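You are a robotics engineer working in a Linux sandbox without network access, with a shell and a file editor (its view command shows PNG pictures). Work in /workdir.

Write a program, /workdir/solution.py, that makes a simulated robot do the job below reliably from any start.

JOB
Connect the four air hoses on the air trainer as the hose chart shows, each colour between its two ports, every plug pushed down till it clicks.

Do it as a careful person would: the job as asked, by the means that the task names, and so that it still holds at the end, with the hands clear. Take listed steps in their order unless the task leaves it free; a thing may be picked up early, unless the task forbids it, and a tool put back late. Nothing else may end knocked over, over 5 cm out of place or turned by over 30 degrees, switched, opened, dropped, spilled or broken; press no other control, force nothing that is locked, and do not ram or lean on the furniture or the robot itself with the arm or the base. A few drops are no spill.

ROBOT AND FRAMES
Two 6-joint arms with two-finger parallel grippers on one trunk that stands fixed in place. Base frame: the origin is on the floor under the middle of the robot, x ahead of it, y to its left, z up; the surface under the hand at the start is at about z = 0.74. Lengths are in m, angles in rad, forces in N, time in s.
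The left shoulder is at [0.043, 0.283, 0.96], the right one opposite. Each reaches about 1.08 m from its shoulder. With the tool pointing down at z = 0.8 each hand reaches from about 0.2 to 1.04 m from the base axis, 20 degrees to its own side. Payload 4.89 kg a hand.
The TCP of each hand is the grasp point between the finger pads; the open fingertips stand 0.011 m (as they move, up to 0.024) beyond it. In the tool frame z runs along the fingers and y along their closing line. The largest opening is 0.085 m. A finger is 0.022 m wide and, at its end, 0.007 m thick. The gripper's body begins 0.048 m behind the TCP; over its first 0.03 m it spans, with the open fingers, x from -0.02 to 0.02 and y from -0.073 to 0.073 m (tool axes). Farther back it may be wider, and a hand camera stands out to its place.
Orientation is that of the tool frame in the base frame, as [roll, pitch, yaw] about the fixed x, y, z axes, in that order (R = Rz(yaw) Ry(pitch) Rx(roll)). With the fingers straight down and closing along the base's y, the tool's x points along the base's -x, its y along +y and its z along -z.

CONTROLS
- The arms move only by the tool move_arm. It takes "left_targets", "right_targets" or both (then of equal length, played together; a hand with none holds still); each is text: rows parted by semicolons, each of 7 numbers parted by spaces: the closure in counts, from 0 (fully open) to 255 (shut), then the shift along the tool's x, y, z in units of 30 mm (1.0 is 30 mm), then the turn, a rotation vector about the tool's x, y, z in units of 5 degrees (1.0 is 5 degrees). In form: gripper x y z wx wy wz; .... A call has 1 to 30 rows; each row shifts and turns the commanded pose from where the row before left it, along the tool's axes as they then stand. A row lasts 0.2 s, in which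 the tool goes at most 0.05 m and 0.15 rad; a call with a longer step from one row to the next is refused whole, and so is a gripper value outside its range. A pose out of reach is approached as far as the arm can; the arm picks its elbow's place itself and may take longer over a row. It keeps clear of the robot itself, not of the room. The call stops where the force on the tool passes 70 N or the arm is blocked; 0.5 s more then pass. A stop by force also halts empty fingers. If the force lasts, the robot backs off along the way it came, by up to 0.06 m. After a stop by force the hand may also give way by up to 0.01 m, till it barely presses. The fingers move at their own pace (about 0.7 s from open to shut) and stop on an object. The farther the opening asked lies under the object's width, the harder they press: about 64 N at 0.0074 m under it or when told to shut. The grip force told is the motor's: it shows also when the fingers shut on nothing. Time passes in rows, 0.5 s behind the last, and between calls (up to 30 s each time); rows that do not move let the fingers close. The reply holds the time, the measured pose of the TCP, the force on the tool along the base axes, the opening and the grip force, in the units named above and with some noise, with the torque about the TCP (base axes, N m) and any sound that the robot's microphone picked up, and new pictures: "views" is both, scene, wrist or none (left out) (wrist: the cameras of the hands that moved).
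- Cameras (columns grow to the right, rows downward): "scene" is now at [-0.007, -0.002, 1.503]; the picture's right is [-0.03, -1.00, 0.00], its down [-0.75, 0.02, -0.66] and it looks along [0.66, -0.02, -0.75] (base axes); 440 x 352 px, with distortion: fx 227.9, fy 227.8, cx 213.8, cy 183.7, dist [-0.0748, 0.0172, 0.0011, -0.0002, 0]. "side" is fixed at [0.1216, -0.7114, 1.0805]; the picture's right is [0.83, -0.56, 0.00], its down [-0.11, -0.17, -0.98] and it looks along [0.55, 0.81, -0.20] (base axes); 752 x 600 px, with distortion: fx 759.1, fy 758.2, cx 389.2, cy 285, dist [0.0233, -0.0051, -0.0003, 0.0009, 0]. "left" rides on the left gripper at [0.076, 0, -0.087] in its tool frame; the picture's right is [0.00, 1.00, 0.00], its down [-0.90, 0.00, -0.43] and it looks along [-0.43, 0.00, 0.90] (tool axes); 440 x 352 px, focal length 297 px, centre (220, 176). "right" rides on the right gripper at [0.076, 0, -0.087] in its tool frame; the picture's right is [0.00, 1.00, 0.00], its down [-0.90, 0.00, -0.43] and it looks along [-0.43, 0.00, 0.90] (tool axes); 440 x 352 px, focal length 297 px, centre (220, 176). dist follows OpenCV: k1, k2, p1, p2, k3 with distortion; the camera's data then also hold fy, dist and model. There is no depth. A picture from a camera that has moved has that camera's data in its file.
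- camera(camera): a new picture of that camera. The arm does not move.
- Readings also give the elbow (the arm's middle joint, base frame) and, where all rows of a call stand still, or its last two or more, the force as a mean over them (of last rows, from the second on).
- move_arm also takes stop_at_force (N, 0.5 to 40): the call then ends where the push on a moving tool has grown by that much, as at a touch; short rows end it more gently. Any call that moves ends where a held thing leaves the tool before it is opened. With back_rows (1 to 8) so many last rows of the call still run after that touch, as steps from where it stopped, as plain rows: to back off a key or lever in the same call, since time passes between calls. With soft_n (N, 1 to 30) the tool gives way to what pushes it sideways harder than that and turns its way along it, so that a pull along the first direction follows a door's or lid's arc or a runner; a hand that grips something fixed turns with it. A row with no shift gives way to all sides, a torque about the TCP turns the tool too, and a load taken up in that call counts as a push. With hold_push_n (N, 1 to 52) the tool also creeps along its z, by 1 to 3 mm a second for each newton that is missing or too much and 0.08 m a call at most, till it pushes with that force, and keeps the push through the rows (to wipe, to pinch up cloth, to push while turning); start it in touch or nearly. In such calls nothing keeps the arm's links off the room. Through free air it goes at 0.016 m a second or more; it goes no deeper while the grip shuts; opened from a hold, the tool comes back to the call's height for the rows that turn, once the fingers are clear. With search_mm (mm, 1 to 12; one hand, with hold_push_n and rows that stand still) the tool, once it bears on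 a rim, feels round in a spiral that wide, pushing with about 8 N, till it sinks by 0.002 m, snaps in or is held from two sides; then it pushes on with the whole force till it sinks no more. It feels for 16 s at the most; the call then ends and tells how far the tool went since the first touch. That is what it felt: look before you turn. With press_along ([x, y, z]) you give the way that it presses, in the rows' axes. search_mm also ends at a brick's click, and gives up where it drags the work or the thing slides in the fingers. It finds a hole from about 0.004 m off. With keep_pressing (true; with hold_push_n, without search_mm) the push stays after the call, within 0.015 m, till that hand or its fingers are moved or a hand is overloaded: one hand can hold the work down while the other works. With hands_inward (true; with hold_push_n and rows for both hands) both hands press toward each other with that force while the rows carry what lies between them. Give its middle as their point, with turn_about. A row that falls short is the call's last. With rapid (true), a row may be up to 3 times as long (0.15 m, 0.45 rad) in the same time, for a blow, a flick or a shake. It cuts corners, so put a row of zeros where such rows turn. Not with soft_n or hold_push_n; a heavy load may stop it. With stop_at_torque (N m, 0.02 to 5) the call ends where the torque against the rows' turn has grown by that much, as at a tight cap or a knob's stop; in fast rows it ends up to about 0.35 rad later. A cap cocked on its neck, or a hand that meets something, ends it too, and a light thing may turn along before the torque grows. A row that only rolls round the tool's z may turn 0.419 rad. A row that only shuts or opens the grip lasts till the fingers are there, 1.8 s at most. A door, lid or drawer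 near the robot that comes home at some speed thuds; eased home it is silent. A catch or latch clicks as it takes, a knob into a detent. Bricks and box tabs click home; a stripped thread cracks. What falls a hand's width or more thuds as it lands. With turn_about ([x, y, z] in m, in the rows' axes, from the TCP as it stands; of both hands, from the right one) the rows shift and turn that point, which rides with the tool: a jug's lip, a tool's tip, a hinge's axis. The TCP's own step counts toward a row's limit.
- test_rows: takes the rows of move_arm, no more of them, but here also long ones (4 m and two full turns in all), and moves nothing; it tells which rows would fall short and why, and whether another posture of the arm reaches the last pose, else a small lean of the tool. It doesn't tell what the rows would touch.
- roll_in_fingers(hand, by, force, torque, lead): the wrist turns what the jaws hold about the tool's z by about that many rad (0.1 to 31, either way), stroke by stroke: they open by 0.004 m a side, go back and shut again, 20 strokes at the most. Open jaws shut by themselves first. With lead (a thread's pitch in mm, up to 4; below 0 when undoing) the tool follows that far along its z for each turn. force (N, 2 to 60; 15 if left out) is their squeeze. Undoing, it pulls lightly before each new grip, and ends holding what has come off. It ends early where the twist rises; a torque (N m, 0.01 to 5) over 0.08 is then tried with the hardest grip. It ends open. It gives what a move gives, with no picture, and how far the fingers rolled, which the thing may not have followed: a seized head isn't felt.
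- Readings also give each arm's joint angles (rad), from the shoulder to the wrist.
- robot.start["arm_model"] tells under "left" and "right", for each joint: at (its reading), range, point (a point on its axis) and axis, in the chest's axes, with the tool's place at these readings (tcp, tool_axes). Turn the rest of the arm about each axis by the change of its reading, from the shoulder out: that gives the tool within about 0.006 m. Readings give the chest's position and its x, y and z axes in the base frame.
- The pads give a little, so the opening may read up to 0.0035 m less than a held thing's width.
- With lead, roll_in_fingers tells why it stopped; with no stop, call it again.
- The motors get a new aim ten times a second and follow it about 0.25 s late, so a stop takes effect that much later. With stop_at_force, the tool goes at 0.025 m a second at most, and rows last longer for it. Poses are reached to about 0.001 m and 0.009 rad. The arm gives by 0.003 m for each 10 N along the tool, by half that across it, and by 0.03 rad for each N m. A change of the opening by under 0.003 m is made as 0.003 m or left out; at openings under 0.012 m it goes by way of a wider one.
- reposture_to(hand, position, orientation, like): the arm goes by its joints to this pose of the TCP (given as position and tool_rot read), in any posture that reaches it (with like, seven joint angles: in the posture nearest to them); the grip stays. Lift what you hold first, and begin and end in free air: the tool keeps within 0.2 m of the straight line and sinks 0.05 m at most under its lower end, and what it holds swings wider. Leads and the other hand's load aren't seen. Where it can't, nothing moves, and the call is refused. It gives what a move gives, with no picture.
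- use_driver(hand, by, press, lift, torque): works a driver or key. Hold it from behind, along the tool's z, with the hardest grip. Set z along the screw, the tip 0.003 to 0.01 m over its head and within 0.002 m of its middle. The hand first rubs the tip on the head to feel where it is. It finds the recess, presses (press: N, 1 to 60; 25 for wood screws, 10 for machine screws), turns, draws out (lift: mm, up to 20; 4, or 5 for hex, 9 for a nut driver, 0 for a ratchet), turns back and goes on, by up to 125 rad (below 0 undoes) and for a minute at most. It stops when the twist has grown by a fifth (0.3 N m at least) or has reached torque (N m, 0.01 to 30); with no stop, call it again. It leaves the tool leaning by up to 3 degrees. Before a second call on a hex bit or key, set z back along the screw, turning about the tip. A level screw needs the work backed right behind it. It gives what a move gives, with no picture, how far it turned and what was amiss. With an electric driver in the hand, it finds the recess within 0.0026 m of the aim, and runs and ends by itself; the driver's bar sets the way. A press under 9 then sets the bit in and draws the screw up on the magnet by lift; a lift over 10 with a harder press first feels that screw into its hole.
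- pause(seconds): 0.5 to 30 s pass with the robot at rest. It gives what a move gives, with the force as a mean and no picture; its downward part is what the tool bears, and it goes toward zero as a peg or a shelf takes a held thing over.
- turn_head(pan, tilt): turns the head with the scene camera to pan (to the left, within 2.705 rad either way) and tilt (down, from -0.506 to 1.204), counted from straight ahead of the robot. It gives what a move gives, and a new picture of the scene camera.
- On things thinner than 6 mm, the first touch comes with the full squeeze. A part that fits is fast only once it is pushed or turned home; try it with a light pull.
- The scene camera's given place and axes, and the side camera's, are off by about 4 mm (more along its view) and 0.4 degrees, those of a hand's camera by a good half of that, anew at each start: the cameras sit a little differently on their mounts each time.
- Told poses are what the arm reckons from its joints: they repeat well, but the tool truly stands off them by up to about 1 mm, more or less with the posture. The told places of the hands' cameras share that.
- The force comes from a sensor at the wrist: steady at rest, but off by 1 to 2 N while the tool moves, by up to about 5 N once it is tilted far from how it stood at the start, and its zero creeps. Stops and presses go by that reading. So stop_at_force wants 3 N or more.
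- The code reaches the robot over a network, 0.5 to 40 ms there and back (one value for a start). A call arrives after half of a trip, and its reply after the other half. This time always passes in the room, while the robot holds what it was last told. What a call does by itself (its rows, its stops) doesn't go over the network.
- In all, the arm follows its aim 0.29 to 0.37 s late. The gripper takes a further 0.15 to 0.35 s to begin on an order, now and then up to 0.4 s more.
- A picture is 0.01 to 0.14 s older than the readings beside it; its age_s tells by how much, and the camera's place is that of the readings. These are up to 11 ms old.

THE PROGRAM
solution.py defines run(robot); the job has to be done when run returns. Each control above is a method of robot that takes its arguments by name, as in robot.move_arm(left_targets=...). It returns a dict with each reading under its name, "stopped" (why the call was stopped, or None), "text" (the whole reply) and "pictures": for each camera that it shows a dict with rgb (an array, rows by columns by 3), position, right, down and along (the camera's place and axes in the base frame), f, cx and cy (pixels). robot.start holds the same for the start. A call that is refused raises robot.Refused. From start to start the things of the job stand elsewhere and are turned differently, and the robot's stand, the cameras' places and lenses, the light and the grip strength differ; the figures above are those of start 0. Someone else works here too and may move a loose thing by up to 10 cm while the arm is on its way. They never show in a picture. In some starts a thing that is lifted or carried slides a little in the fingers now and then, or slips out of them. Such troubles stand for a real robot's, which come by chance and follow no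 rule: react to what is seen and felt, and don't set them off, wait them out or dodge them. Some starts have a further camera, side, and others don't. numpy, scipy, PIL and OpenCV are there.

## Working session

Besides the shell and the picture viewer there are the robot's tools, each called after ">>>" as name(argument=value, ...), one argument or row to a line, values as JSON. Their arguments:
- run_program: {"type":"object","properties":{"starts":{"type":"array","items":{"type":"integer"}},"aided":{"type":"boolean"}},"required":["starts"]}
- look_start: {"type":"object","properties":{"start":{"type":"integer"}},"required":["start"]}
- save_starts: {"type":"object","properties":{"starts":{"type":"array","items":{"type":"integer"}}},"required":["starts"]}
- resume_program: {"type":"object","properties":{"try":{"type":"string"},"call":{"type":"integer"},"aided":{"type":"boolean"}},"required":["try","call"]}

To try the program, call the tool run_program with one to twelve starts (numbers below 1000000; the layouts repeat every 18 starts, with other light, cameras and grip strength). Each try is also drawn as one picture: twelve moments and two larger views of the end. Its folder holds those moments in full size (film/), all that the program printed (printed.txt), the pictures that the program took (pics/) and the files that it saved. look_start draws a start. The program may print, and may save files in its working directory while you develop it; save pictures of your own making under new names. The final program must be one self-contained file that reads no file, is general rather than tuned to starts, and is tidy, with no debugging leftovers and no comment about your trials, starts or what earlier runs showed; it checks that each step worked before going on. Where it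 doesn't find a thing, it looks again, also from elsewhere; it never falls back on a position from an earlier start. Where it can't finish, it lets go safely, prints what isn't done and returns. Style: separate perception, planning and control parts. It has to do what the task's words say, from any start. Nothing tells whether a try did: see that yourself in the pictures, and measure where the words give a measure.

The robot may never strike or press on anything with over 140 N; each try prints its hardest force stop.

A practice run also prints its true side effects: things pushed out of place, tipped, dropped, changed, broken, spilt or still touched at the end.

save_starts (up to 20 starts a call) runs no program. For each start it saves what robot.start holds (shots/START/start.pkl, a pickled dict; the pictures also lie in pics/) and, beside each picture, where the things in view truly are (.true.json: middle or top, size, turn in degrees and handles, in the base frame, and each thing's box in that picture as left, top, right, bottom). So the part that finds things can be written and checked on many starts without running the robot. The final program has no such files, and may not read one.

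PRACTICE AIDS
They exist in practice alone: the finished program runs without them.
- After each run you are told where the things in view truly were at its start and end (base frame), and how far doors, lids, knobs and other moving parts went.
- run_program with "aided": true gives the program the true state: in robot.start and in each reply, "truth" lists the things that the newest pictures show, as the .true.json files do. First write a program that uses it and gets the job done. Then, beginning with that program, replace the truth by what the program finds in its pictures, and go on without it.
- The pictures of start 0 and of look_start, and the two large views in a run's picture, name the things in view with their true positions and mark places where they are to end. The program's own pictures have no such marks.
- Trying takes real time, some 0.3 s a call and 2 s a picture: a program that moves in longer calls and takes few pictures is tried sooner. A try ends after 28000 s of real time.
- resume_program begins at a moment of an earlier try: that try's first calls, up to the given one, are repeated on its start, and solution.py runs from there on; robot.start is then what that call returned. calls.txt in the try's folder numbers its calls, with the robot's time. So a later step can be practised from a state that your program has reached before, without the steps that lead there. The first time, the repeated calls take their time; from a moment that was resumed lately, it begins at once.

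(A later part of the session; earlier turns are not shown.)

```bash
cd /workdir/dev; cat parts/p5_arm.py parts/p6_plan.py
```

```text
# ======================================================================================
# Planning
# ======================================================================================

# ---- reach and clearance ----

def hand_spheres(opening):
    """Rows of x, y, z and radius in the tool frame: those of the fingers, and of the rest."""
    tip, inner = fingertip_reach(opening), opening / 2
    fingers = [(x, side * (inner + depth * (FINGER_THICKNESS + 0.16 * back)), tip - back, 0)
               for side in (-1, 1) for depth in (0, 1) for back in (0, 0.009, 0.018, 0.028, 0.037)
               for x in np.linspace(-FINGER_HALF_WIDTH, FINGER_HALF_WIDTH, 4)]
    rest = [(0, 0, -0.105, 0.038), (0, 0, -0.14, 0.04), (0.08, 0, -0.091, 0.021),
            (0.055, 0, -0.105, 0.009)]
    for side in (-1, 1):
        rest += [(0, side * (inner + 0.012), tip - 0.046, 0.015),
                 (0, side * (inner + 0.027), tip - 0.063, 0.016),
                 (0, side * 0.052, -0.064, 0.021), (0, side * 0.02, -0.068, 0.023),
                 (-0.042, side * 0.011, -0.086, 0.017), (-0.042, side * 0.011, -0.102, 0.017)]
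    return np.array(fingers), np.array(rest)


def place_spheres(poses, spheres):
    centres = np.einsum("nij,kj->nki", poses[:, :3, :3], spheres[:, :3]) + poses[:, None, :3, 3]
    return np.concatenate([centres, np.broadcast_to(spheres[:, 3:], (*centres.shape[:2], 1))], -1)


def sphere_gap(first, second):
    """For each set of spheres in first, the least gap to the matching (or only) set in second."""
    apart = np.linalg.norm(first[..., :, None, :3] - second[..., None, :, :3], axis=-1)
    return (apart - first[..., :, None, 3] - second[..., None, :, 3]).min(axis=(-1, -2))


def room_gap(spheres, more_boxes=()):
    """For each set of spheres, the least gap to the table and to what stands fixed on it."""
    centres = spheres[..., :3]
    boxes = (*TRAINER.values(), *KEEP_OUT, *more_boxes)
    distance = np.minimum(np.minimum(centres[..., 2], chart_distance(centres)),
                          box_distance(centres, boxes))
    return (distance - spheres[..., 3]).min(axis=-1)


class Arm:
    """Inverse kinematics of one arm, with its elbow up and its wrist ahead of its forearm."""

    def __init__(self, model, chest):
        points, axes = np.array(model["point"]), np.array(model["axis"])
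        across = unit(axes[1])

        def in_plane(vector):
            return np.linalg.norm(vector - (vector @ across) * across)

        self.base = apply(chest, points[0])
        self.facing = np.arctan2(chest[1, 0], chest[0, 0])
        self.upper_arm = in_plane(points[3] - points[1])
        self.forearm = in_plane(points[4] - points[3])
        self.wrist_offset = (points[5] - points[0]) @ across
        self.wrist_link = abs((points[6] - points[5]) @ unit(axes[5]))
        self.hand_length = abs((np.array(model["tcp"]) - points[5]) @ unit(axes[6]))
        self.ranges = np.array(model["range"])

    def heading(self, poses):
        wrist = poses[..., :3, 3] - self.hand_length * poses[..., :3, 2] - self.base
        sideways = self.wrist_offset / np.hypot(wrist[..., 0], wrist[..., 1])
        return np.arctan2(wrist[..., 1], wrist[..., 0]) - np.arcsin(np.clip(sideways, -1, 1))

    def solve(self, poses):
        """For each pose, the least angle left to a joint's end or a singularity, and the links.

        The links are spheres as in hand_spheres: 5 of the upper arm, 6 of the forearm, then
        those of the wrist.
        """
        def dot(first, second):
            return (first * second).sum(axis=-1)

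        heading = self.heading(poses)
        ahead = np.stack([np.cos(heading), np.sin(heading), 0 * heading], axis=-1)
        across = np.cross(UP, ahead)
        tool_x, tool_z = poses[:, :3, 0], poses[:, :3, 2]
        wrist = poses[:, :3, 3] - self.hand_length * tool_z
        link = unit(np.cross(tool_z, across))
        knuckle = wrist - self.wrist_link * link
        out, rise = dot(knuckle - self.base, ahead), knuckle[:, 2] - self.base[2]
        bend = np.arccos(np.clip((out ** 2 + rise ** 2 - self.upper_arm ** 2 - self.forearm ** 2)
                                 / (2 * self.upper_arm * self.forearm), -1, 1))
        lift = np.arctan2(out, rise) - np.arctan2(self.forearm * np.sin(bend),
                                                  self.upper_arm + self.forearm * np.cos(bend))
        pitch = lift + bend - np.arctan2(-link[:, 2], dot(link, ahead))
        roll = np.arctan2(dot(np.cross(-link, tool_x), tool_z), dot(-link, tool_x))
        spare = [np.minimum(angle - self.ranges[joint, 0], self.ranges[joint, 1] - angle)
                 for joint, angle in ((1, lift), (3, bend), (4, pitch), (6, roll))]
        spare += [bend - 0.25, np.arccos(np.minimum(np.abs(dot(tool_z, across)), 1)) - 0.3]

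        inward = self.wrist_offset * across
        elbow = self.base + self.upper_arm * (np.sin(lift)[:, None] * ahead + np.cos(lift)[:, None] * UP)
        chain = [(self.base + inward, elbow + inward, 5, 0.065), (elbow, knuckle - inward, 6, 0.05),
                 (knuckle - 1.15 * inward, knuckle, 4, 0.05), (knuckle - 0.015 * link, wrist, 3, 0.05),
                 (wrist - 0.015 * tool_z, wrist + 0.07 * tool_z, 3, 0.048)]
        links = [np.column_stack([start + share * (end - start), np.full(len(poses), radius)])
                 for start, end, count, radius in chain for share in np.linspace(0, 1, count)]
        return np.min(spare, axis=0), np.stack(links, axis=1)

    def spheres(self, pose, opening):
        """All spheres of the arm and its hand at one pose."""
        fingers, rest = hand_spheres(opening)
        hand = place_spheres(pose[None], np.vstack([fingers[::7] + [0, 0, 0, 0.01], rest]))
        return np.vstack([self.solve(pose[None])[1][0], hand[0]])

    def margins(self, poses, opening, boxes, finger_gap, other_arm):
        """For each pose, what is to spare in reach and toward the room, the arm and the other arm."""
        poses = np.asarray(poses)
        spare, links = self.solve(poses)
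        fingers, rest = (place_spheres(poses, spheres) for spheres in hand_spheres(opening))
        margins = [0.1 * (spare - 0.1), room_gap(fingers, boxes) - finger_gap, room_gap(rest, boxes) - 0.005,
                   room_gap(links[:, 5:], boxes) - 0.02, sphere_gap(rest, links[:, :10]) - 0.015]
        if other_arm is not None:
            whole = np.concatenate([links, rest, fingers[:, ::7]], axis=1)
            margins.append(sphere_gap(whole, other_arm) - 0.025)
        return np.column_stack(margins)

    def feasible(self, poses, opening, boxes, finger_gap=0.0, other_arm=None):
        """Which poses are in reach and clear."""
        return (self.margins(poses, opening, boxes, finger_gap, other_arm) >= 0).all(axis=1)

    def passable(self, poses, opening, boxes, finger_gap=0.0, other_arm=None):
        """Whether the way through these poses is clear, or leads away from what its start is too near."""
        way = self.through(poses)
        margins = self.margins([poses[0], *way[1::2], way[-1]], opening, boxes, finger_gap, other_arm)
        leaving = np.logical_and.accumulate(margins < 0.003) & (margins > margins[0] - 0.005)
        return ((margins >= 0) | leaving).all()

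    def line(self, start, goal):
        """Poses on a straight line to goal, twisting the way round that the wrist can."""
        swings, twists = [], []
        for pose in (start, goal):
            tool_z = pose[:3, 2]
            swing = unit(np.cross(-UP, tool_z)) * np.arccos(np.clip(-tool_z[2], -1, 1))
            back = -turn(-swing) @ pose[:3, 0]
            heading = self.heading(pose)
            swings.append(swing)
            twists.append(heading + wrap(np.arctan2(back[1], back[0]) - heading))
        angle = np.linalg.norm(swings[1] - swings[0]) + abs(twists[1] - twists[0])
        count = int(max(np.linalg.norm(goal[:3, 3] - start[:3, 3]) / 0.008, angle / 0.03)) + 1
        share = np.arange(1, count + 1)[:, None] / count
        twist = twists[0] + share * (twists[1] - twists[0])
        poses = np.tile(np.eye(4), (count, 1, 1))
        poses[:, :3, :3] = (turn(swings[0] + share * (swings[1] - swings[0])) @ turn(twist * UP)
                            @ np.diag([-1.0, 1.0, -1.0]))
        poses[:, :3, 3] = start[:3, 3] + share * (goal[:3, 3] - start[:3, 3])
        return poses

    def through(self, poses):
        return np.concatenate([self.line(start, goal) for start, goal in zip(poses, poses[1:])])

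    def route(self, start, goal, opening, boxes, other_arm):
        """A clear way from start to goal, or None; it keeps over the hoses where it can."""
        def raised(pose, height):
            return shifted(pose, max(0.0, height - pose[2, 3]) * UP)

        low = min(start[2, 3], goal[2, 3])
        near = np.linalg.norm(goal[:3, 3] - start[:3, 3]) < 0.04
        detours = [[]] if near or low >= 0.17 else []
        for height in (0.17, 0.23, 0.30, 0.38):
            detours.append([raised(start, height), raised(goal, height)])
        upright = turn(self.facing * UP) @ np.diag([-1.0, 1.0, -1.0])
        for height, out in itertools.product((0.25, 0.38), (0.5, 0.4)):
            middle = (start[:3, 3] + goal[:3, 3]) / 2
            home = make_pose([self.base[0] + out, middle[1], height], upright)
            detours += [[raised(start, 0.17), home, raised(goal, 0.17)], [home]]
        for detour in detours:
            if self.passable([start, *detour, goal], opening, boxes, TRAVEL_GAP, other_arm):
                return self.through([start, *detour, goal])
        return None


# ---- where to look from ----

def view_pose(target, heading, lean, distance, twist=0.0):
    """The tool pose whose camera sees target above the fingers, from this distance.

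    The line of sight goes along heading and leans from straight down by lean; twist turns the
    hand about that line.
    """
    sight = np.sin(lean) * level(heading) - np.cos(lean) * UP
    camera_side = turn(-twist * sight) @ (-np.cos(lean) * level(heading) - np.sin(lean) * UP)
    aim = turn([0, 0.16, 0]) @ CAMERA_LOOK
    axes = axes_from(sight, camera_side) @ axes_from(aim, [1, 0, 0]).T
    return make_pose(target - distance * sight - axes @ CAMERA_PLACE, axes)


# ---- how to take a plug ----

@dataclass
class Grip:
    """A way to hold a plug: the fingers lean to its axis and come from the side called out."""
    out: np.ndarray
    lean: float
    depth: float      # how far the fingertips' corners reach past the axis
    opening: float
    from_above: bool  # whether the hand comes straight down, or along its fingers
    cost: float = 0.0

    def pose(self, plug):
        out = axes_from(plug.axis, self.out)[:, 0]
        tip, sin, cos = fingertip_reach(2 * PLUG_RADIUS), np.sin(self.lean), np.cos(self.lean)
        position = (plug.along(-(tip * cos + FINGER_HALF_WIDTH * sin + FINGER_SETBACK))
                    + (tip * sin + FINGER_HALF_WIDTH * cos - self.depth) * out)
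        return make_pose(position, axes_from(cos * plug.axis - sin * out, sin * plug.axis + cos * out))

    def approach(self, plug):
        """Poses from where the hand has its last look down to where it closes."""
        pose = self.pose(plug)
        back = UP if self.from_above else -pose[:3, 2]
        return np.array([shifted(pose, distance * back)
                         for distance in (0.06, 0.04, 0.028, 0.02, 0.014, 0.009, 0.004, 0)])


def finger_clearance(approach, opening, clutter):
    """The least distance from the clutter to the fingers as they come in and close."""
    tip, outer = fingertip_reach(2 * PLUG_RADIUS), opening / 2 + FINGER_THICKNESS
    if not len(clutter):
        return np.inf
    local = np.einsum("nji,nkj->nki", approach[:, :3, :3], clutter - approach[:, None, :3, 3])
    local[..., 1] = np.abs(local[..., 1])
    coming, closing = (((-FINGER_HALF_WIDTH, inner, tip - PAD_LENGTH), (FINGER_HALF_WIDTH, outer, tip))
                       for inner in (opening / 2, PLUG_RADIUS))
    return min(box_distance(local, [coming]).min(), box_distance(local[-1], [closing]).min())


def plan_grips(plug, clutter, obstacles):
    """The grips that keep the fingers clear of the room and the clutter, best first."""
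    top = axes_from(plug.axis, UP + [-0.05, 0, 0])[:, 0]
    grips = []
    for roll, lean, depth, opening in itertools.product(
            np.radians([0, 12, -12, 30, -30, 60, -60, 90, -90]), np.radians([42, 35, 50, 60]),
            (0.006, 0.0045, 0.003), (0.027, 0.023)):
        out = turn(roll * plug.axis) @ top
        grip = Grip(out, lean, depth, opening, from_above=out[2] > 0.5)
        approach = grip.approach(plug)
        fingers, rest = (place_spheres(approach[2:], spheres) for spheres in hand_spheres(opening))
        if room_gap(fingers, obstacles).min() < 0.0008 or room_gap(rest, obstacles).min() < 0.005:
            continue
        clearance = finger_clearance(approach, opening, clutter)
        grip.cost = (0.6 * abs(roll) + 2 * abs(lean - np.radians(42)) + 3e5 * (0.006 - depth) ** 2
                     + 80 * (0.027 - opening) + 700 * max(0.0, 0.003 - clearance) + 3 * (clearance < 0.0005))
        grips.append(grip)
    return sorted(grips, key=lambda grip: grip.cost)


# ---- how to bring it to its port ----

@dataclass
class Errand:
    """A plug that is to go into a port."""
    plug: Plug
    port: str
    anchor: str       # the port that holds the other plug of its hose, or None
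    obstacles: list   # boxes around the other plugs that stand in ports
    landings: list    # free headings from the port, along which to lay the other plug down


@dataclass
class Plan:
    cost: float
    hand: str
    grip: Grip


def holding_pose(held, shoulder, axis, toward):
    """The tool pose that gives the held plug this shoulder and axis, the fingers leaning toward."""
    axes = axes_from(axis, toward) @ axes_from(held.axis, [0, 0, 1]).T
    return make_pose(shoulder - axes @ held.shoulder, axes)


def upright_pose(held, shoulder, heading):
    """The tool pose that has the held plug pointing down, the fingers pointing along heading."""
    return holding_pose(held, shoulder, -UP, level(heading))


def port_headings(arm, held, port, wanted, obstacles):
    """The headings from which the arm can push the held plug home, the nearest to wanted first."""
    headings = sorted(np.radians(np.arange(-80, 101, 10)), key=lambda heading: abs(heading - wanted))
    heights = (-0.002, 0.03, 0.07)
    poses = [upright_pose(held, port + height * UP, heading) for heading in headings for height in heights]
    good = arm.feasible(poses, 0.027, obstacles, -0.005).reshape(len(headings), -1).all(axis=1)
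    return [heading for heading, fine in zip(headings, good) if fine]


def lying_plug(colour, port, heading, distance):
    """A plug on the table that points away from the port, with its shoulder at this distance."""
    shoulder = np.append(port[:2], PLUG_HALF_FLATS) + distance * level(heading)
    return Plug(colour, shoulder, level(heading))


def free_headings(table, arms, colour, port, wanted, distance, obstacles):
    """The headings from a front port along which a plug can be left to be taken later, best first."""
    rated = []
    for heading in np.radians(np.arange(145, 231, 5)):
        plug = lying_plug(colour, port, heading, distance)
        approach = Grip(UP, np.radians(42), 0.005, 0.027, True).approach(plug)
        if any(arm.feasible(approach, 0.027, obstacles).all() for arm in arms.values()):
            room = np.minimum(table.room_at(plug.along(np.arange(-0.06, 0.02, 0.005))), 0.04).mean()
            rated.append((room - 0.012 * abs(heading - wanted), heading))
    return [heading for _, heading in sorted(rated, reverse=True)]


def hang_and_lay(held, start, port, heading, landing_heading):
    """Poses that lift a loose hose whole, then lay its other plug down on the way to the port."""
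    landing = np.append(port[:2], 0) + LANDING_DISTANCE * level(landing_heading)
    top = upright_pose(held, landing + 0.30 * UP - 0.03 * level(heading), heading)
    return [start, shifted(start, (0.31 - start[2, 3]) * UP), top, shifted(top, -0.06 * UP),
            shifted(top, -0.11 * UP - 0.06 * level(landing_heading)),
            upright_pose(held, port + 0.09 * UP, heading), upright_pose(held, port + HOVER * UP, heading)]


def swing_over(held, start, port, heading, anchor):
    """Poses that bring the second plug of a hose to its port, the hose always ahead of the hand."""
    return [start, shifted(start, 0.09 * UP)] + [
        upright_pose(held, shoulder, heading)
        for shoulder in (anchor - 0.05 * level(heading) + 0.11 * UP, port + 0.09 * UP, port + HOVER * UP)]


def plan_dip(arm, errand, held, start, heading):
    """Poses that bring the plug in low from behind its port, or None where there is no room.

    That lets a loop of its hose, which may have caught under its shoulder, slip up its side.
    """
    tips = PORTS[errand.port] + 0.004 * UP - np.outer(np.linspace(0.04, 0, 9), level(heading))
    poses = [start] + [upright_pose(held, tip + STEM_LENGTH * UP, heading) for tip in tips[[0, -1]]]
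    clear = room_gap(np.insert(tips, 3, STEM_RADIUS, axis=1), errand.obstacles) > 0
    return poses if clear and arm.passable(poses, 2 * PLUG_RADIUS, errand.obstacles) else None


def wanted_heading(errand):
    """The heading of the fingers at the port that keeps the hose's loop clear of the plug."""
    if errand.anchor is None:
        return FIRST_HEADING
    x, y, _ = PORTS[errand.anchor] - PORTS[errand.port]
    return np.clip(np.arctan2(y, x) % (2 * np.pi) - np.radians(105), *SECOND_HEADINGS)


def plan_carry(arm, errand, held, start, other_arm=None):
    """The way from start to over the port, as (cost, heading of the fingers there, poses), or None."""
    port, wanted = PORTS[errand.port], wanted_heading(errand)
    for heading in port_headings(arm, held, port, wanted, errand.obstacles)[:8]:
        if errand.anchor:
            ways = [swing_over(held, start, port, heading, PORTS[errand.anchor])]
        else:
            ways = [hang_and_lay(held, start, port, heading, landing) for landing in errand.landings[:3]]
        for poses in ways:
            if arm.passable(poses, 2 * PLUG_RADIUS, errand.obstacles, other_arm=other_arm):
                twist = wrap(heading - np.arctan2(-start[1, 0], -start[0, 0]))
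                return 3 * abs(heading - wanted) + 0.5 * abs(twist), heading, poses
    return None


def plan_errand(arms, errand, clutter):
    """The hand and grip that do best for taking the plug and carrying it to its port, or None.

    A grip that is no good at the port will do, at a cost, to lay the plug down in a better place.
    """
    best = None
    for grip in plan_grips(errand.plug, clutter, errand.obstacles)[:60]:
        if best and grip.cost >= best.cost - 1.0:
            break
        approach = grip.approach(errand.plug)
        held = errand.plug.moved(np.linalg.inv(approach[-1]))
        for hand, arm in arms.items():
            if arm.feasible(approach, grip.opening, errand.obstacles).all():
                carry = plan_carry(arm, errand, held, approach[-1])
                cost = grip.cost + (carry[0] if carry else 8) + abs(errand.plug.middle[1] - arm.base[1])
                if best is None or cost < best.cost:
                    best = Plan(cost, hand, grip)
    return best


def plan_laying_down(arm, held, start, port, headings, obstacles):
    """Poses that lay the held plug on the table along one of these headings from the port, or None."""
    for heading in headings:
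        plug = lying_plug(held.colour, port, heading, RESTING_DISTANCE)
        lying = holding_pose(held, plug.shoulder + 0.005 * UP, plug.axis, -UP)
        poses = [start, shifted(start, max(0.0, 0.17 - start[2, 3]) * UP), shifted(lying, 0.11 * UP), lying]
        if arm.passable(poses, 2 * PLUG_RADIUS, obstacles):
            return poses
    return None
```

```bash
cd /workdir/dev; cat parts/p7_rig.py; cat dbg.py
```

```text
# ======================================================================================
# Control
# ======================================================================================

class Rig:
    """The robot's hands and cameras, worked in the trainer's frame."""

    def __init__(self, robot):
        self.robot = robot
        self.reading = robot.start
        self.closure = {hand: self.counts(self.opening(hand)) for hand in HANDS}
        self.mounts = {hand: np.eye(4) for hand in HANDS}   # true camera pose in the told one
        self.frames, self.from_base, self.arms = {}, {}, {}
        self.sounds = ""
        self.obstacles = []   # boxes around the plugs that stand in their ports
        for hand in HANDS:
            self.set_frame(hand, make_pose([0.8, 0, ROUGH_TABLE_HEIGHT], np.eye(3)))

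    def set_frame(self, hand, trainer_pose):
        """Set the trainer's pose in the base frame; each arm reckons it a little differently."""
        start = self.robot.start
        chest = make_pose(start["chest position"], np.transpose(start["chest axes"]))
        self.frames[hand], self.from_base[hand] = trainer_pose, np.linalg.inv(trainer_pose)
        self.arms[hand] = Arm(start["arm_model"][hand], self.from_base[hand] @ chest)

    def pose(self, hand):
        axes = Rotation.from_euler("xyz", self.reading[hand + "_tool_rot"]).as_matrix()
        return self.from_base[hand] @ make_pose(self.reading[hand + "_position"], axes)

    def opening(self, hand):
        return float(np.clip(self.reading[hand + "_finger_gap"], 0, FULL_OPENING))

    def force(self, hand):
        force = self.reading.get(hand + "_mean force", self.reading[hand + "_force"])
        return self.from_base[hand][:3, :3] @ force

    def spheres(self, hand):
        return self.arms[hand].spheres(self.pose(hand), self.opening(hand))

    @staticmethod
    def counts(opening):
        return int(round(255 * (1 - opening / FULL_OPENING)))

    def play(self, hand, steps, **options):
        """Play steps (shift and turn in the tool frame); tells why it was stopped, if it was."""
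        for first in range(0, len(steps), 30):
            rows = "; ".join(
                f"{self.closure[hand]} "
                + " ".join(f"{value:.4f}" for value in (*step[:3] / 0.03, *np.degrees(step[3:]) / 5))
                for step in steps[first:first + 30])
            self.reading = self.robot.move_arm(**{hand + "_targets": rows}, **options)
            self.sounds += str(self.reading.get("heard") or "")
            if self.reading["stopped"]:
                return self.reading["stopped"]
        return None

    def follow(self, hand, way, pace=0.04, rest=2, **options):
        """Go along a dense list of poses by about pace a row, then stand for some rows."""
        def step_between(start, goal):
            change = np.linalg.inv(start) @ goal
            return np.concatenate([change[:3, 3], rotation_vector(change[:3, :3])])

        def rows_for(step):
            return max(np.linalg.norm(step[:3]) / pace, np.linalg.norm(step[3:]) / min(0.14, 7 * pace))

        steps, last = [], self.pose(hand)
        for index, pose in enumerate(way):
            if index + 1 < len(way) and rows_for(step_between(last, way[index + 1])) <= 1:
                continue
            step = step_between(last, pose)
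            count = max(1, int(np.ceil(rows_for(step))))
            part = step / count
            steps += [np.concatenate([turn(-done * part[3:]) @ part[:3], part[3:]]) for done in range(count)]
            last = pose
        return self.play(hand, steps + [np.zeros(6)] * rest, **options)

    def go_straight(self, hand, goal, pace=0.04, **options):
        return self.follow(hand, self.arms[hand].line(self.pose(hand), goal), pace, **options)

    def nudge(self, hand, shift, pace, rest=2, **options):
        """Shift the commanded pose, which under load is not the measured one."""
        count = max(1, int(np.ceil(np.linalg.norm(shift) / pace)))
        step = np.concatenate([self.pose(hand)[:3, :3].T @ shift / count, np.zeros(3)])
        return self.play(hand, [step] * count + [np.zeros(6)] * rest, **options)

    def route(self, hand, goal):
        return self.arms[hand].route(self.pose(hand), goal, self.opening(hand), self.obstacles,
                                     self.spheres(OTHER[hand]))

    def travel(self, hand, goals, opening=None):
        """Take the empty hand to the first of the goals that it can get to; tells if it did."""
        for goal in goals:
            wide = max(self.opening(hand), opening or 0)
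            if not self.arms[hand].feasible([goal], wide, self.obstacles, TRAVEL_GAP, self.spheres(OTHER[hand]))[0]:
                continue
            way = self.route(hand, goal)
            if way is None:
                continue
            if opening is not None:
                self.closure[hand] = self.counts(opening)
            self.follow(hand, way, rest=2 if len(way) > 20 else 5)
            if np.linalg.norm(self.pose(hand)[:3, 3] - goal[:3, 3]) < 0.01:
                return True
        return False

    def park(self, hand):
        arm = self.arms[hand]
        upright = turn(arm.facing * UP) @ np.diag([-1.0, 1.0, -1.0])
        goals = [make_pose(arm.base + upright @ [-out, SIDE[hand] * aside, -rise], upright)
                 for out, aside, rise in ((0.36, 0.06, 0.15), (0.36, 0.06, 0.22), (0.33, -0.02, 0.2))]
        if any(np.linalg.norm(self.pose(hand)[:3, 3] - goal[:3, 3]) < 0.01 for goal in goals):
            return True
        return self.travel(hand, goals)

    def park_both(self):
        for hand in sorted(HANDS, key=lambda hand: self.pose(hand)[2, 3]):
            self.park(hand)

    def wait(self, hand):
        """Stand still for long enough that the fingers settle and the force is told as a mean."""
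        self.play(hand, [np.zeros(6)] * 3)

    def set_opening(self, hand, opening):
        self.closure[hand] = self.counts(opening)
        self.play(hand, [np.zeros(6)] * 2)

    def shoot(self, camera):
        return self.robot.camera(camera=camera)["pictures"][camera]

    def camera_pose(self, hand, data):
        return self.from_base[hand] @ told_camera_pose(data) @ self.mounts[hand]

    def picture(self, hand):
        data = self.shoot(hand)
        return HosePicture(data, self.camera_pose(hand, data), self.pose(hand), self.opening(hand))




# ---- development hooks ----
import pickle, time, traceback
np.set_printoptions(precision=4, suppress=True, linewidth=200)
LAST=[]; SHOTS=[]; LOG=open('log.txt','w'); RIG=[]; BRIEF=[]
_print=print
def log(*a):
    _print(f"{RIG[0].reading['t'] if RIG else 0:6.1f} #{len(SHOTS)}",*a,file=LOG); LOG.flush()
def print(*a):
    log('>>',*a); BRIEF.append(' '.join(map(str,a)).replace('Looking again: ','')[:70])
def mm(v): return (np.asarray(v)*1000).round(1)
def shoot(self,camera):
    rep=self.robot.camera(camera=camera); d=rep['pictures'][camera]
    tag='/'.join(f.name for f in traceback.extract_stack()[-6:-1] if f.name not in ('<module>','<listcomp>','picture','wrapped'))
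    SHOTS.append(dict(camera=camera,data=d,frame=self.frames.get(camera,self.frames['left']).copy(),frames=dict(self.frames),mounts={k:v.copy() for k,v in self.mounts.items()},tag=tag,t=self.reading['t'],
        tools={h:self.frames[h]@self.pose(h) for h in HANDS},openings={h:self.opening(h) for h in HANDS},truth=rep.get('truth')))
    return d
Rig.shoot=shoot
_init=Rig.__init__
def init(self,robot): _init(self,robot); RIG.append(self)
Rig.__init__=init
_play=Rig.play
def play(self,hand,steps,**o):
    r=_play(self,hand,steps,**o)
    if r: log('   STOP',hand,r[:200],self.force(hand).round(1))
    for l in self.reading['text'].split('\n'):
        if 'out of reach' in l or 'heard' in l or 'clear' in l: log('   NOTE',l[:200])
    if traceback.extract_stack()[-3].name=='press': log('      z',mm(self.pose(hand)[:3,3]),'F',self.force(hand).round(1),'M',(self.from_base[hand][:3,:3]@self.reading[hand+'_moment']).round(3))
    return r
Rig.play=play
def show(x):
    if isinstance(x,Plug): return f'<{x.colour} S{mm(x.shoulder)} a{x.axis.round(2)} m{x.match:.2f}>'
    if isinstance(x,Grip): return f'<grip out{x.out.round(2)} lean{np.degrees(x.lean):.0f} d{x.depth*1000:.1f} o{x.opening*1000:.0f} c{x.cost:.1f}>'
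    if isinstance(x,Errand): return f'[{show(x.plug)} to {x.port} land{np.degrees(x.landings[:2]).round()}]'
    if isinstance(x,Plan): return f'[{x.hand} {x.cost:.1f} {show(x.grip)}]'
    if isinstance(x,(tuple,list)): return '('+', '.join(map(show,x))+')'
    if isinstance(x,float): return f'{x:.3f}'
    if isinstance(x,np.ndarray): return str(mm(x[:3,3] if x.shape==(4,4) else x))
    return str(x)
def trace(owner,name,args=()):
    g=globals()
    if (owner and not hasattr(owner,name)) or (not owner and name not in g): return
    f=getattr(owner,name) if owner else g[name]
    def wrapped(*a,**k):
        r=f(*a,**k); log(name,*[show(a[i]) for i in args],'->',show(r))
        if name=='press' and r!='click': BRIEF.append(r[0])
        if name=='fit_held': LAST[:]=[r or a[1]]
        if name=='take_higher': BRIEF.append('^')
        if name=='insert':
            BRIEF.append(a[3].port); d=apply(a[0].pose(a[1]),LAST[0].shoulder)-PORTS[a[3].port]
            log('OFFSET',a[1],a[3].port,round(np.degrees(a[4])),*mm([d@level(a[4]),d@level(a[4]+np.pi/2),d[2]]))
        return r
    if owner: setattr(owner,name,wrapped)
    else: g[name]=wrapped
trace(Job,'choose'); trace(None,'plan_errand',(1,)); trace(None,'fit_held'); trace(None,'press'); trace(None,'insert',(4,)); trace(None,'take',(1,2,3)); trace(None,'pull_out',(1,)); trace(None,'stem_is_in'); trace(None,'take_higher'); trace(None,'calibrate')
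_slide=slide_plug
def slide_plug(pictures,plug,reach):
    r=_slide(pictures,plug,reach)
    if len(pictures)>1: log('check',plug.port,show(r))
    return r
_carry=carry
def carry(rig,hand,poses):
    _carry(rig,hand,poses)
    if traceback.extract_stack()[-2].name=='insert': log('dip'); rig.shoot(hand)
_run=run
def run(robot):
    t0=time.time()
    try:
        _run(robot)
    except Exception:
        log(traceback.format_exc()); BRIEF.append('CRASH '+traceback.format_exc()[-300:])
    finally:
        for s in SHOTS: s['data']={k:(cv2.imencode('.png',v)[1] if k=='rgb' else v) for k,v in s['data'].items()}
        pickle.dump(SHOTS,open('shots.pkl','wb')); _print('|'.join(BRIEF).replace('r|','r'),'real',round(time.time()-t0))
```

```bash
cd /workdir/dev; cat parts/p8_job.py
```

```text
# ---- the steps of the job ----

def locate_trainer(rig):
    """Find the trainer with the head camera, turning the head if it isn't plainly in view."""
    for pan, tilt in ((None, None), (0.0, 0.75), (0.35, 0.85), (-0.35, 0.85), (0.0, 1.0)):
        if pan is not None:
            rig.robot.turn_head(pan=pan, tilt=tilt)
        data = rig.shoot("scene")
        pose, match = find_trainer(Picture(data, told_camera_pose(data)), [0.75, 0], 0.3, ROUGH_TABLE_HEIGHT)
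        if match > 0.55:
            for hand in HANDS:
                rig.set_frame(hand, pose)
            return
    raise Setback("the trainer is not to be seen")


def calibrate_hand(rig, hand):
    """Look at the ports with the hand's camera to fix the trainer's frame and the camera's mount."""
    shots, side = [], SIDE[hand]
    for shift in (0.0, -0.06):
        for y, heading, lean, distance in ((0.08, 0, 30, 0.28), (0.03, -55, 45, 0.23),
                                           (0.05, 45, 40, 0.23), (0, 0, 60, 0.2)):
            target = np.array([0, (y + shift) * side, PORT_HEIGHT])
            if rig.travel(hand, [view_pose(target, np.radians(heading * side), np.radians(lean + more), distance)
                                 for more in (0, 10, 20)], FULL_OPENING):
                shots.append((rig.shoot(hand), rig.frames[hand] @ rig.pose(hand), rig.opening(hand)))
        rig.park(hand)
        frame, mount, agreeing = calibrate(shots, rig.frames[hand])
        if agreeing >= 14:
            rig.set_frame(hand, frame)
            rig.mounts[hand] = mount
            return
    raise Setback("the ports are not to be seen")


def read_wiring(rig):
    """Read from the chart which two ports each colour joins, the front one first."""
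    for hand, distance in itertools.product(HANDS, (0.36, 0.3)):
        if rig.travel(hand, [view_pose(CHART_FOOT + DIAGRAM_MIDDLE * CHART_SLOPE, 0, np.radians(lean), distance)
                             for lean in (65, 55)]):
            data = rig.shoot(hand)
            wiring = read_chart(Picture(data, rig.camera_pose(hand, data)))
            rig.park(hand)
            if wiring:
                return {colour: sorted(ports, key=lambda name: PORTS[name][0]) for colour, ports in wiring.items()}
    raise Setback("the chart is not to be read")


def look_around(rig, views):
    """Pictures of both hands, each view as (target, heading, lean, distance) for the left one."""
    pictures = []
    for hand in sorted(HANDS, key=lambda hand: rig.pose(hand)[2, 3]):
        side = SIDE[hand]
        for target, heading, lean, distance in views:
            goals = [view_pose(np.multiply(target, [1, side, 1]), np.radians(heading * side),
                               np.radians(lean + more), distance) for more in (0, 7, 15, 25)]
            if rig.travel(hand, goals, FULL_OPENING):
                pictures.append(rig.picture(hand))
        if len(views) > 1:
            rig.park(hand)
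    return pictures


def look_closely(rig, hand, point):
    """Two pictures of a point from nearby, from clearly different sides."""
    pictures = []
    for views in (((0, 36), (25, 36), (-25, 36), (0, 45), (0, 25)),
                  ((70, 22), (-70, 22), (110, 20), (-110, 20), (50, 40), (-50, 40), (0, 5))):
        goals = [view_pose(point, np.radians(-heading * SIDE[hand]), np.radians(lean), distance)
                 for distance in (0.21, 0.26) for heading, lean in views]
        if rig.travel(hand, goals, 0.06):
            pictures.append(rig.picture(hand))
    return pictures


def holds_plug(rig, hand):
    return 0.011 < rig.opening(hand) < 0.0185


def take(rig, hand, plug, grip, pictures):
    """Close the fingers on the plug; gives the plug in the tool frame."""
    if not rig.travel(hand, grip.approach(plug)[:1], grip.opening):
        raise Setback(f"no way to the {plug.colour} plug")
    seen = fit_plug([*pictures, rig.picture(hand)], plug)
    if seen.match < 0.55 or np.linalg.norm(seen.middle - plug.middle) > 0.004:
        raise Setback(f"the {plug.colour} plug is not where it was")
    approach = grip.approach(seen)
    stopped = rig.follow(hand, approach, 0.005, stop_at_force=6)
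    if stopped and np.linalg.norm(rig.pose(hand)[:3, 3] - approach[-1, :3, 3]) > grip.depth - 0.0025:
        raise Setback(f"the fingers met something beside the {plug.colour} plug")
    rig.set_opening(hand, 0)
    held = fit_held(rig.picture(hand), seen.moved(np.linalg.inv(rig.pose(hand))))
    if not holds_plug(rig, hand) or held is None:
        raise Setback(f"the fingers did not close cleanly on the {plug.colour} plug")
    return held


def carry(rig, hand, poses):
    """Take the held plug through these poses; where its hose catches, take it back again."""
    start = rig.pose(hand)
    way = rig.arms[hand].through([start, *poses[1:]])
    stopped = rig.follow(hand, way, 0.02, stop_at_force=HARDEST_TUG)
    if stopped:
        rig.wait(hand)
    if not holds_plug(rig, hand):
        raise Setback("the plug slipped out of the fingers")
    if stopped:
        reached = np.argmin(np.linalg.norm(way[:, :3, 3] - rig.pose(hand)[:3, 3], axis=1))
        rig.follow(hand, [*way[:reached][::-1], start], 0.02, stop_at_force=HARDEST_TUG)
        raise Setback("the hose held the hand back")


def pull_out(rig, hand):
    """Draw the held plug straight up out of its port."""
    height = rig.pose(hand)[2, 3]
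    rig.nudge(hand, 0.036 * UP, 0.003, rest=4)
    if not holds_plug(rig, hand) or rig.pose(hand)[2, 3] < height + 0.02:
        raise Setback("the plug did not come out of its port")


def press(rig, hand, heading, gap=0.0, righting=0.0, hardest=HARDEST_PUSH):
    """Push the held plug down till it clicks or goes no farther, and ease off again.

    Its stem starts gap above the port, or else in it. Once the stem is in, the hand moves along
    heading by righting, to set a tipped plug upright. Tells what came of it: "click", "stuck",
    or "rim" if the stem didn't go in.
    """
    ahead, aside = level(heading), level(heading + np.pi / 2)
    rig.wait(hand)
    unloaded, start = rig.force(hand), rig.pose(hand)[:3, 3]
    rig.sounds, missed, touch = "", False, None
    aim, step = start, -(gap + 0.004) * UP
    for _ in range(16):
        if rig.nudge(hand, step, 0.003):
            aim = rig.pose(hand)[:3, 3]
            break
        aim = aim + step
        force, place = rig.force(hand) - unloaded, rig.pose(hand)[:3, 3]
        if touch is None and force[2] > 3:
            touch = place
        missed = (start[2] - place[2] > gap + STEM_LENGTH + 0.012
                  or (gap > 0 and force[2] > 15 and touch[2] - place[2] < 0.0013))
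        if missed or "snap" in rig.sounds or force[2] > hardest - 4:
            break
        step = -min((hardest - force[2]) * 0.0005, 0.005) * UP
        if touch is not None:   # give way sideways, but keep the plug from tipping in the fingers
            astray = (touch - place) @ ahead + righting * (force[2] > 13)
            step = step + 0.00012 * (force @ aside) * aside + np.clip(astray, -0.003, 0.003) * ahead
    rig.nudge(hand, rig.pose(hand)[:3, 3] - aim, 0.006)
    return "click" if "snap" in rig.sounds else "rim" if missed else "stuck"


def stem_is_in(rig, hand, heading):
    """Whether the held plug resists a small move to either side, as it does in a port."""
    aside, forces = level(heading + np.pi / 2), []
    for shift in (0.0025, -0.005, 0.0025):
        rig.nudge(hand, shift * aside, 0.003, rest=3)
        forces.append(rig.force(hand) @ aside)
    return forces[1] - forces[0] > 8


def take_higher(rig, hand, plug, heading):
    """Take the plug that stands in its port anew, with the fingertips well above the port."""
    grip = Grip(-level(heading), np.arccos(-rig.pose(hand)[2, 2]), 0.006, 0.023, from_above=False)
    rig.set_opening(hand, grip.opening)
    rig.go_straight(hand, grip.pose(plug.slid(-CATCH_HEIGHT)), 0.003)
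    rig.set_opening(hand, 0)


def press_home(rig, hand, plug, heading, clicked):
    """Finish a push in which the fingers may have slid down the plug; tells if it has clicked."""
    for _ in range(2):
        if not clicked and holds_plug(rig, hand) and stem_is_in(rig, hand, heading):
            take_higher(rig, hand, plug, heading)
            clicked = press(rig, hand, heading) == "click"
    fingers = place_spheres(rig.pose(hand)[None], hand_spheres(rig.opening(hand))[0])
    if clicked and fingers[..., 2].min() < PORT_HEIGHT + FINGER_SETBACK - 0.0003:
        take_higher(rig, hand, plug, heading)
        press(rig, hand, heading, hardest=30)
    return clicked


def insert(rig, hand, held, errand, heading):
    """Bring the held plug from over its port into it, till it clicks."""
    name, ahead, aside, gap = errand.port, level(heading), level(heading + np.pi / 2), 0.003
    picture = rig.picture(hand)
    held = fit_held(picture, held) or held   # the fingers' shadow may hide it
    ring = find_port(picture, name, 0.004)
    port = PORTS[name] + (0 if ring is None else ((ring - PORTS[name]) @ aside) * aside)
    dip = errand.anchor and plan_dip(rig.arms[hand], errand, held, rig.pose(hand), heading)
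    if dip:
        carry(rig, hand, dip)
    for forward, sideways in SEARCH_PATTERN:
        above = port + forward * ahead + sideways * aside + (STEM_LENGTH + gap) * UP
        rig.go_straight(hand, upright_pose(held, above, heading), 0.006, rest=1)
        outcome = press(rig, hand, heading, gap, 0.7 * (np.clip(forward, -0.001, 0.0025) - forward))
        if outcome != "rim":
            if press_home(rig, hand, Plug(held.colour, port, -UP), heading, outcome == "click"):
                return
            pull_out(rig, hand)
            break
        if not holds_plug(rig, hand):
            raise Setback("the plug slipped out of the fingers")
        rig.nudge(hand, gap * UP, 0.006, rest=1)
    raise Setback(f"the {held.colour} plug did not click into port {name}")


def let_go(rig, hand):
    """Open the fingers a little and draw them back along themselves, or else straight up."""
    if rig.opening(hand) < 0.022:
        rig.set_opening(hand, 0.026)
    pose = rig.pose(hand)
    if pose[2, 3] < 0.13:
        goal = shifted(pose, 0.08 * unit(0.3 * UP - pose[:3, 2]))
        clear = rig.arms[hand].passable([pose, goal], rig.opening(hand), [])
        rig.go_straight(hand, goal if clear else shifted(pose, 0.08 * UP), 0.02)


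def plug_boxes(ports):
    return [(PORTS[name] - [0.01, 0.01, 0], PORTS[name] + [0.01, 0.01, BODY_LENGTH + 0.006]) for name in ports]


class Job:
    """Connects plug after plug, each time from a new look at the table."""

    TABLE_VIEWS = [((-0.2, 0.17, 0), 0, 15, 0.42)]
    FURTHER_VIEWS = [((-0.36, 0.27, 0), 0, 0, 0.42), ((-0.02, 0.12, 0.02), 0, 28, 0.32)]
    PORT_VIEWS = [((0, 0.11, 0.05), 0, 55, 0.25), ((0, 0.03, 0.05), -35, 55, 0.25)]

    def __init__(self, rig, wiring):
        self.rig, self.wiring = rig, wiring
        self.seated = {}   # port name: plug
        self.tried = []    # where the plugs lay that were gone for

    def set_seated(self, name, colour):
        if colour is None:
            self.seated.pop(name, None)
        else:
            self.seated[name] = Plug(colour, PORTS[name], -UP)
        self.rig.obstacles = plug_boxes(self.seated)

    def open_ports(self, colour):
        return [name for name in self.wiring[colour] if name not in self.seated]

    def unfinished(self):
        """The colours that are left: those begun first, then from left to right."""
        return sorted(filter(self.open_ports, COLOURS), key=lambda colour: (
            len(self.open_ports(colour)), -sum(PORTS[name][1] for name in self.wiring[colour])))

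    def seated_plugs(self, colour):
        return [plug for plug in self.seated.values() if plug.colour == colour]

    def loose_plugs(self, pictures, colour):
        return find_plugs(pictures, colour, self.seated_plugs(colour))[:len(self.open_ports(colour))]

    def tries_at(self, plug):
        return sum(np.linalg.norm(plug.middle - place) < 0.015 for place in self.tried)

    def survey(self):
        pictures, colour = look_around(self.rig, self.TABLE_VIEWS), self.unfinished()[0]
        if len(self.loose_plugs(pictures, colour)) < len(self.open_ports(colour)):
            pictures += look_around(self.rig, self.FURTHER_VIEWS)
        return pictures

    def errand(self, plug, table):
        staying = [name for name in self.seated if name != plug.port]
        ports = sorted(self.wiring[plug.colour], key=staying.__contains__)
        anchor, obstacles = ports[1] if ports[1] in staying else None, plug_boxes(staying)
        landings = [] if anchor else free_headings(table, self.rig.arms, plug.colour, PORTS[ports[0]],
                                                   LANDING_HEADING, LANDING_DISTANCE, obstacles)
        return Errand(plug, ports[0], anchor, obstacles, landings)

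    def choose(self, pictures):
        """The plug to take next, and the hand for it.

        One that stands loosely in a port comes first. One that has clicked is taken out again
        only where the other plug of its hose can't be had.
        """
        options = []
        for rank, colour in enumerate(self.unfinished()):
            if options and min(option[0] for option in options) < 25 * rank:
                break
            table = TableMap(pictures, colour)
            plugs = [(plug, -12 if plug.port else 0) for plug in self.loose_plugs(pictures, colour)]
            for plug, extra in plugs + [(plug, 18) for plug in self.seated_plugs(colour)]:
                plan = plan_errand(self.rig.arms, self.errand(plug, table), clutter_around(pictures, plug))
                if plan:
                    options.append((25 * rank + extra + plan.cost + 4 * self.tries_at(plug), plug, plan.hand))
        if not options:
            raise Setback("no plug can be taken")
        return min(options, key=lambda option: option[0])[1:]

    def connect_next(self):
        rig, survey = self.rig, self.survey()
        rough, hand = self.choose(survey)
        tries, table = self.tries_at(rough), TableMap(survey, rough.colour)
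        self.tried.append(rough.middle)
        rig.park(OTHER[hand])
        pictures = look_closely(rig, hand, rough.middle)
        plug = plug_near(pictures, rough.colour, rough.middle)
        if plug.match < 0.55:
            raise Setback(f"the {plug.colour} plug is not where it was")
        errand = self.errand(plug, table)
        plan = plan_errand(rig.arms, errand, clutter_around(pictures + survey, plug))
        if plan is None or plan.grip.cost > 5 + 4 * tries:
            raise Setback(f"the fingers have little room at the {plug.colour} plug")
        rig.park(OTHER[plan.hand])
        try:
            self.deliver(plan.hand, errand, take(rig, plan.hand, plug, plan.grip, pictures), table)
        finally:
            let_go(rig, plan.hand)

    def deliver(self, hand, errand, held, table):
        """Put the plug just taken into its port, or else back on the table."""
        rig, arm = self.rig, self.rig.arms[hand]
        if errand.plug.port:
            pull_out(rig, hand)
            self.set_seated(errand.plug.port, None)
        try:
            way = plan_carry(arm, errand, held, rig.pose(hand), rig.spheres(OTHER[hand]))
            if way is None:
                raise Setback(f"no way to carry the {held.colour} plug to port {errand.port}")
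            _, heading, poses = way
            carry(rig, hand, poses)
            insert(rig, hand, held, errand, heading)
            self.set_seated(errand.port, held.colour)
        except Setback:
            if holds_plug(rig, hand):
                front = PORTS[self.wiring[held.colour][0]]
                headings = free_headings(table, rig.arms, held.colour, front, RESTING_HEADING, RESTING_DISTANCE,
                                         rig.obstacles)
                poses = plan_laying_down(arm, held, rig.pose(hand), front, headings, rig.obstacles)
                if poses:
                    carry(rig, hand, poses)
            raise

    def check(self):
        """Look at the ports, and count those as open again whose plug is gone or stands high."""
        pictures = look_around(self.rig, self.PORT_VIEWS)
        for name, plug in list(self.seated.items()):
            seen = slide_plug(pictures, plug, 0.008)
            if seen and (seen.match < 0.3 or seen.shoulder[2] > PORT_HEIGHT + 0.003):
                print(f"Looking again: the {plug.colour} plug is not home in port {name}.")
                self.set_seated(name, None)

    def work(self):
        for _ in range(40):
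            try:
                self.connect_next()
            except (Setback, self.rig.robot.Refused) as setback:
                print(f"Looking again: {setback}.")
            if not self.unfinished():
                self.check()
            if not self.unfinished():
                print("All four hoses are connected.")
                return
        raise Setback("no plug has clicked into " + ", ".join(name for name in PORTS if name not in self.seated))


def run(robot):
    rig = Rig(robot)
    try:
        rig.park_both()
        locate_trainer(rig)
        for hand in HANDS:
            calibrate_hand(rig, hand)
        Job(rig, read_wiring(rig)).work()
    except (Setback, robot.Refused) as trouble:
        print(f"Not done: {trouble}.")
    rig.park_both()
```

```bash
cd /workdir/runs; ls | tail -25; ls 016_start29; grep -n "OFFSET\|check" 016_start29/log.txt; awk '/dip/{c++} c==2' 016_start29/log.txt | head -30; cat /workdir/dev/t40.py
```

```text
013_start17
013_start8
014_start13
015_start103
015_start114
015_start13
015_start200
015_start201
015_start202
015_start204
015_start207
015_start208
015_start210
015_start213
015_start8
016_start18
016_start19
016_start24
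016_start26
016_start29
016_start32
016_start33
016_start35
016_start44
016_start8
calls.txt
film
film.png
log.txt
pics
printed.txt
shots.pkl
solution.py
21: 140.4 #17 OFFSET right SUPPLY 80 1.2 0.7 1.2
45: 215.4 #24 OFFSET left IN 60 3.0 0.1 -0.2
73: 307.9 #31 OFFSET right P 80 0.9 0.6 3.6
169: 567.6 #51 OFFSET right OUT 90 1.1 0.5 0.4
188: 653.8 #58 OFFSET left A 70 1.8 -0.8 0.1
243: 779.6 #66 OFFSET right REAR 70 -0.8 1.0 0.9
270: 871.4 #73 OFFSET right B 80 -1.6 -0.1 1.1
289: 938.0 #81 OFFSET right FRONT 60 0.6 0.9 0.4
290: 961.1 #85 check SUPPLY <blue S[-35.  185.   40.5] a[-0. -0. -1.] m0.85>
291: 961.1 #85 check IN <blue S[ 40. 115.  40.] a[-0. -0. -1.] m0.84>
292: 961.1 #85 check P <yellow S[-40.  20.  40.] a[-0. -0. -1.] m0.91>
293: 961.1 #85 check OUT <yellow S[40. 45. 41.] a[-0. -0. -1.] m0.83>
294: 961.1 #85 check A <red S[-40.  -25.   40.2] a[-0. -0. -1.] m0.87>
295: 961.1 #85 check REAR <red S[ 40. -30.  40.] a[-0. -0. -1.] m0.89>
296: 961.1 #85 check B <green S[-40.  -70.   40.7] a[-0. -0. -1.] m0.90>
297: 961.1 #85 check FRONT <green S[  40.  -140.    40.2] a[-0. -0. -1.] m0.87>
 551.3 #50 dip
 553.7 #51       z [39.9 27.3 83.7] F [ 0.7 -0.7 -0.6] M [0.11 0.05 0.06]
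 555.3 #51       z [39.4 27.4 78.7] F [-3.  -1.5  2.8] M [0.18 0.17 0.12]
 556.8 #51       z [39.1 27.1 77.1] F [-4.6 -2.   8.1] M [0.2  0.22 0.13]
 558.2 #51       z [39.  27.  75.2] F [-3.  -1.8 12.6] M [0.31 0.2  0.14]
 559.7 #51       z [38.9 26.8 74.5] F [-5.1 -4.3 19.1] M [0.36  0.261 0.16 ]
 561.2 #51       z [38.5 26.6 73.6] F [-4.1 -4.7 26.2] M [0.5   0.281 0.2  ]
 562.6 #51       z [39.  27.3 71. ] F [-3.9 -5.5 30.6] M [0.58  0.271 0.14 ]
 564.1 #51       z [38.9 27.3 70.8] F [-4.2 -7.  37.9] M [0.68  0.311 0.17 ]
 565.5 #51    NOTE heard: snap
 565.5 #51       z [39.1 26.9 69.3] F [-2.9 -6.8 42. ] M [0.78  0.211 0.11 ]
 567.6 #51       z [39.5 27.6 70. ] F [0.6 2.2 1. ] M [0.38  0.061 0.02 ]
 567.6 #51 press -> click
 567.6 #51 insert 1.571 -> None
 567.6 #51 OFFSET right OUT 90 1.1 0.5 0.4
 578.2 #53 plan_errand [<red S[-144.2  191.2    8.6] a[-0.11  0.99 -0.  ] m0.90> to A land[165. 170.]] -> [left 2.0 <grip out[-0.05 -0.    1.  ] lean42 d6.0 o27 c0.0>]
 578.2 #53 plan_errand [<red S[-103.5 -127.3    8. ] a[ 0.13 -0.99  0.01] m0.88> to A land[165. 170.]] -> [right 2.1 <grip out[-0.05  0.    1.  ] lean60 d6.0 o23 c0.9>]
 578.2 #53 choose -> (<red S[-144.2  191.2    8.6] a[-0.11  0.99 -0.  ] m0.90>, left)
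 591.3 #55 plan_errand [<red S[-143.4  192.2    7.5] a[-0.11  0.99 -0.01] m0.92> to A land[165. 170.]] -> [left 2.0 <grip out[-0.05  0.    1.  ] lean42 d6.0 o27 c0.0>]
 602.1 #57 fit_held -> <red S[ 4.7  0.  33.5] a[0.67 0.   0.74] m0.88>
 602.1 #57 take left <red S[-143.4  192.2    7.5] a[-0.11  0.99 -0.01] m0.92> <grip out[-0.05  0.    1.  ] lean42 d6.0 o27 c0.0> -> <red S[ 4.7  0.  33.5] a[0.67 0.   0.74] m0.88>
 640.5 #58 fit_held -> <red S[ 6.3  0.  35.3] a[0.67 0.   0.74] m0.67>
 643.2 #58       z [-45.3 -42.3  84.7] F [-0.2  0.1 -0.9] M [ 0.15 -0.18  0.03]
 644.8 #58       z [-45.7 -42.5  79.6] F [-1.3 -0.3  3.1] M [ 0.27 -0.14  0.06]
 646.3 #58       z [-46.1 -42.7  77.9] F [-1.7  1.6  9. ] M [ 0.38 -0.16  0.08]
 647.7 #58       z [-46.2 -42.7  76. ] F [-3.   1.  14.9] M [ 0.4  -0.23  0.04]
 649.2 #58       z [-46.3 -42.8  75.3] F [-4.2  1.7 22.1] M [ 0.55 -0.22  0.06]
 650.6 #58       z [-46.4 -42.6  73.8] F [-4.6  1.1 29.4] M [ 0.64 -0.21  0.13]
 652.1 #58    NOTE heard: snap
 652.1 #58       z [-45.8 -42.1  70.1] F [-4.2  2.8 32.7] M [ 0.75 -0.26  0.13]
# hover + after-dip pairs
from off import *
import re,os
ims=[]
for run in sorted(glob.glob('/workdir/runs/'+sys.argv[1])):
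  run=os.path.basename(run); S=shots(run); L=open(f'/workdir/runs/{run}/log.txt').read()
  for i,s in enumerate(S):
    if not s['tag'].endswith('insert/carry'): continue
    tcp=np.linalg.inv(s['frame'])@s['tools'][s['camera']]; c=apply(tcp,[0.005,0,0.034]); n=min(PORTS,key=lambda n:np.linalg.norm((PORTS[n]-c)[:2]))
    pr=''.join(x[0] for x in re.findall(rf'#{i+1} press -> (\w+)',L))
    if not re.search(sys.argv[2],run[9:]+':'+n+':'+pr): continue
    for q in (S[i-1],s):
        im=cv2.cvtColor(np.ascontiguousarray(q['data']['rgb'][120:320,130:310]),cv2.COLOR_RGB2BGR); im=(255*(im/255)**0.7).astype(np.uint8)
        if q is not s: cv2.putText(im,f"{run[9:]} {i} {n} {pr}",(2,14),0,0.5,(255,0,255),2)
        ims.append(im)
print(len(ims)); grid(ims[:48],8)
```

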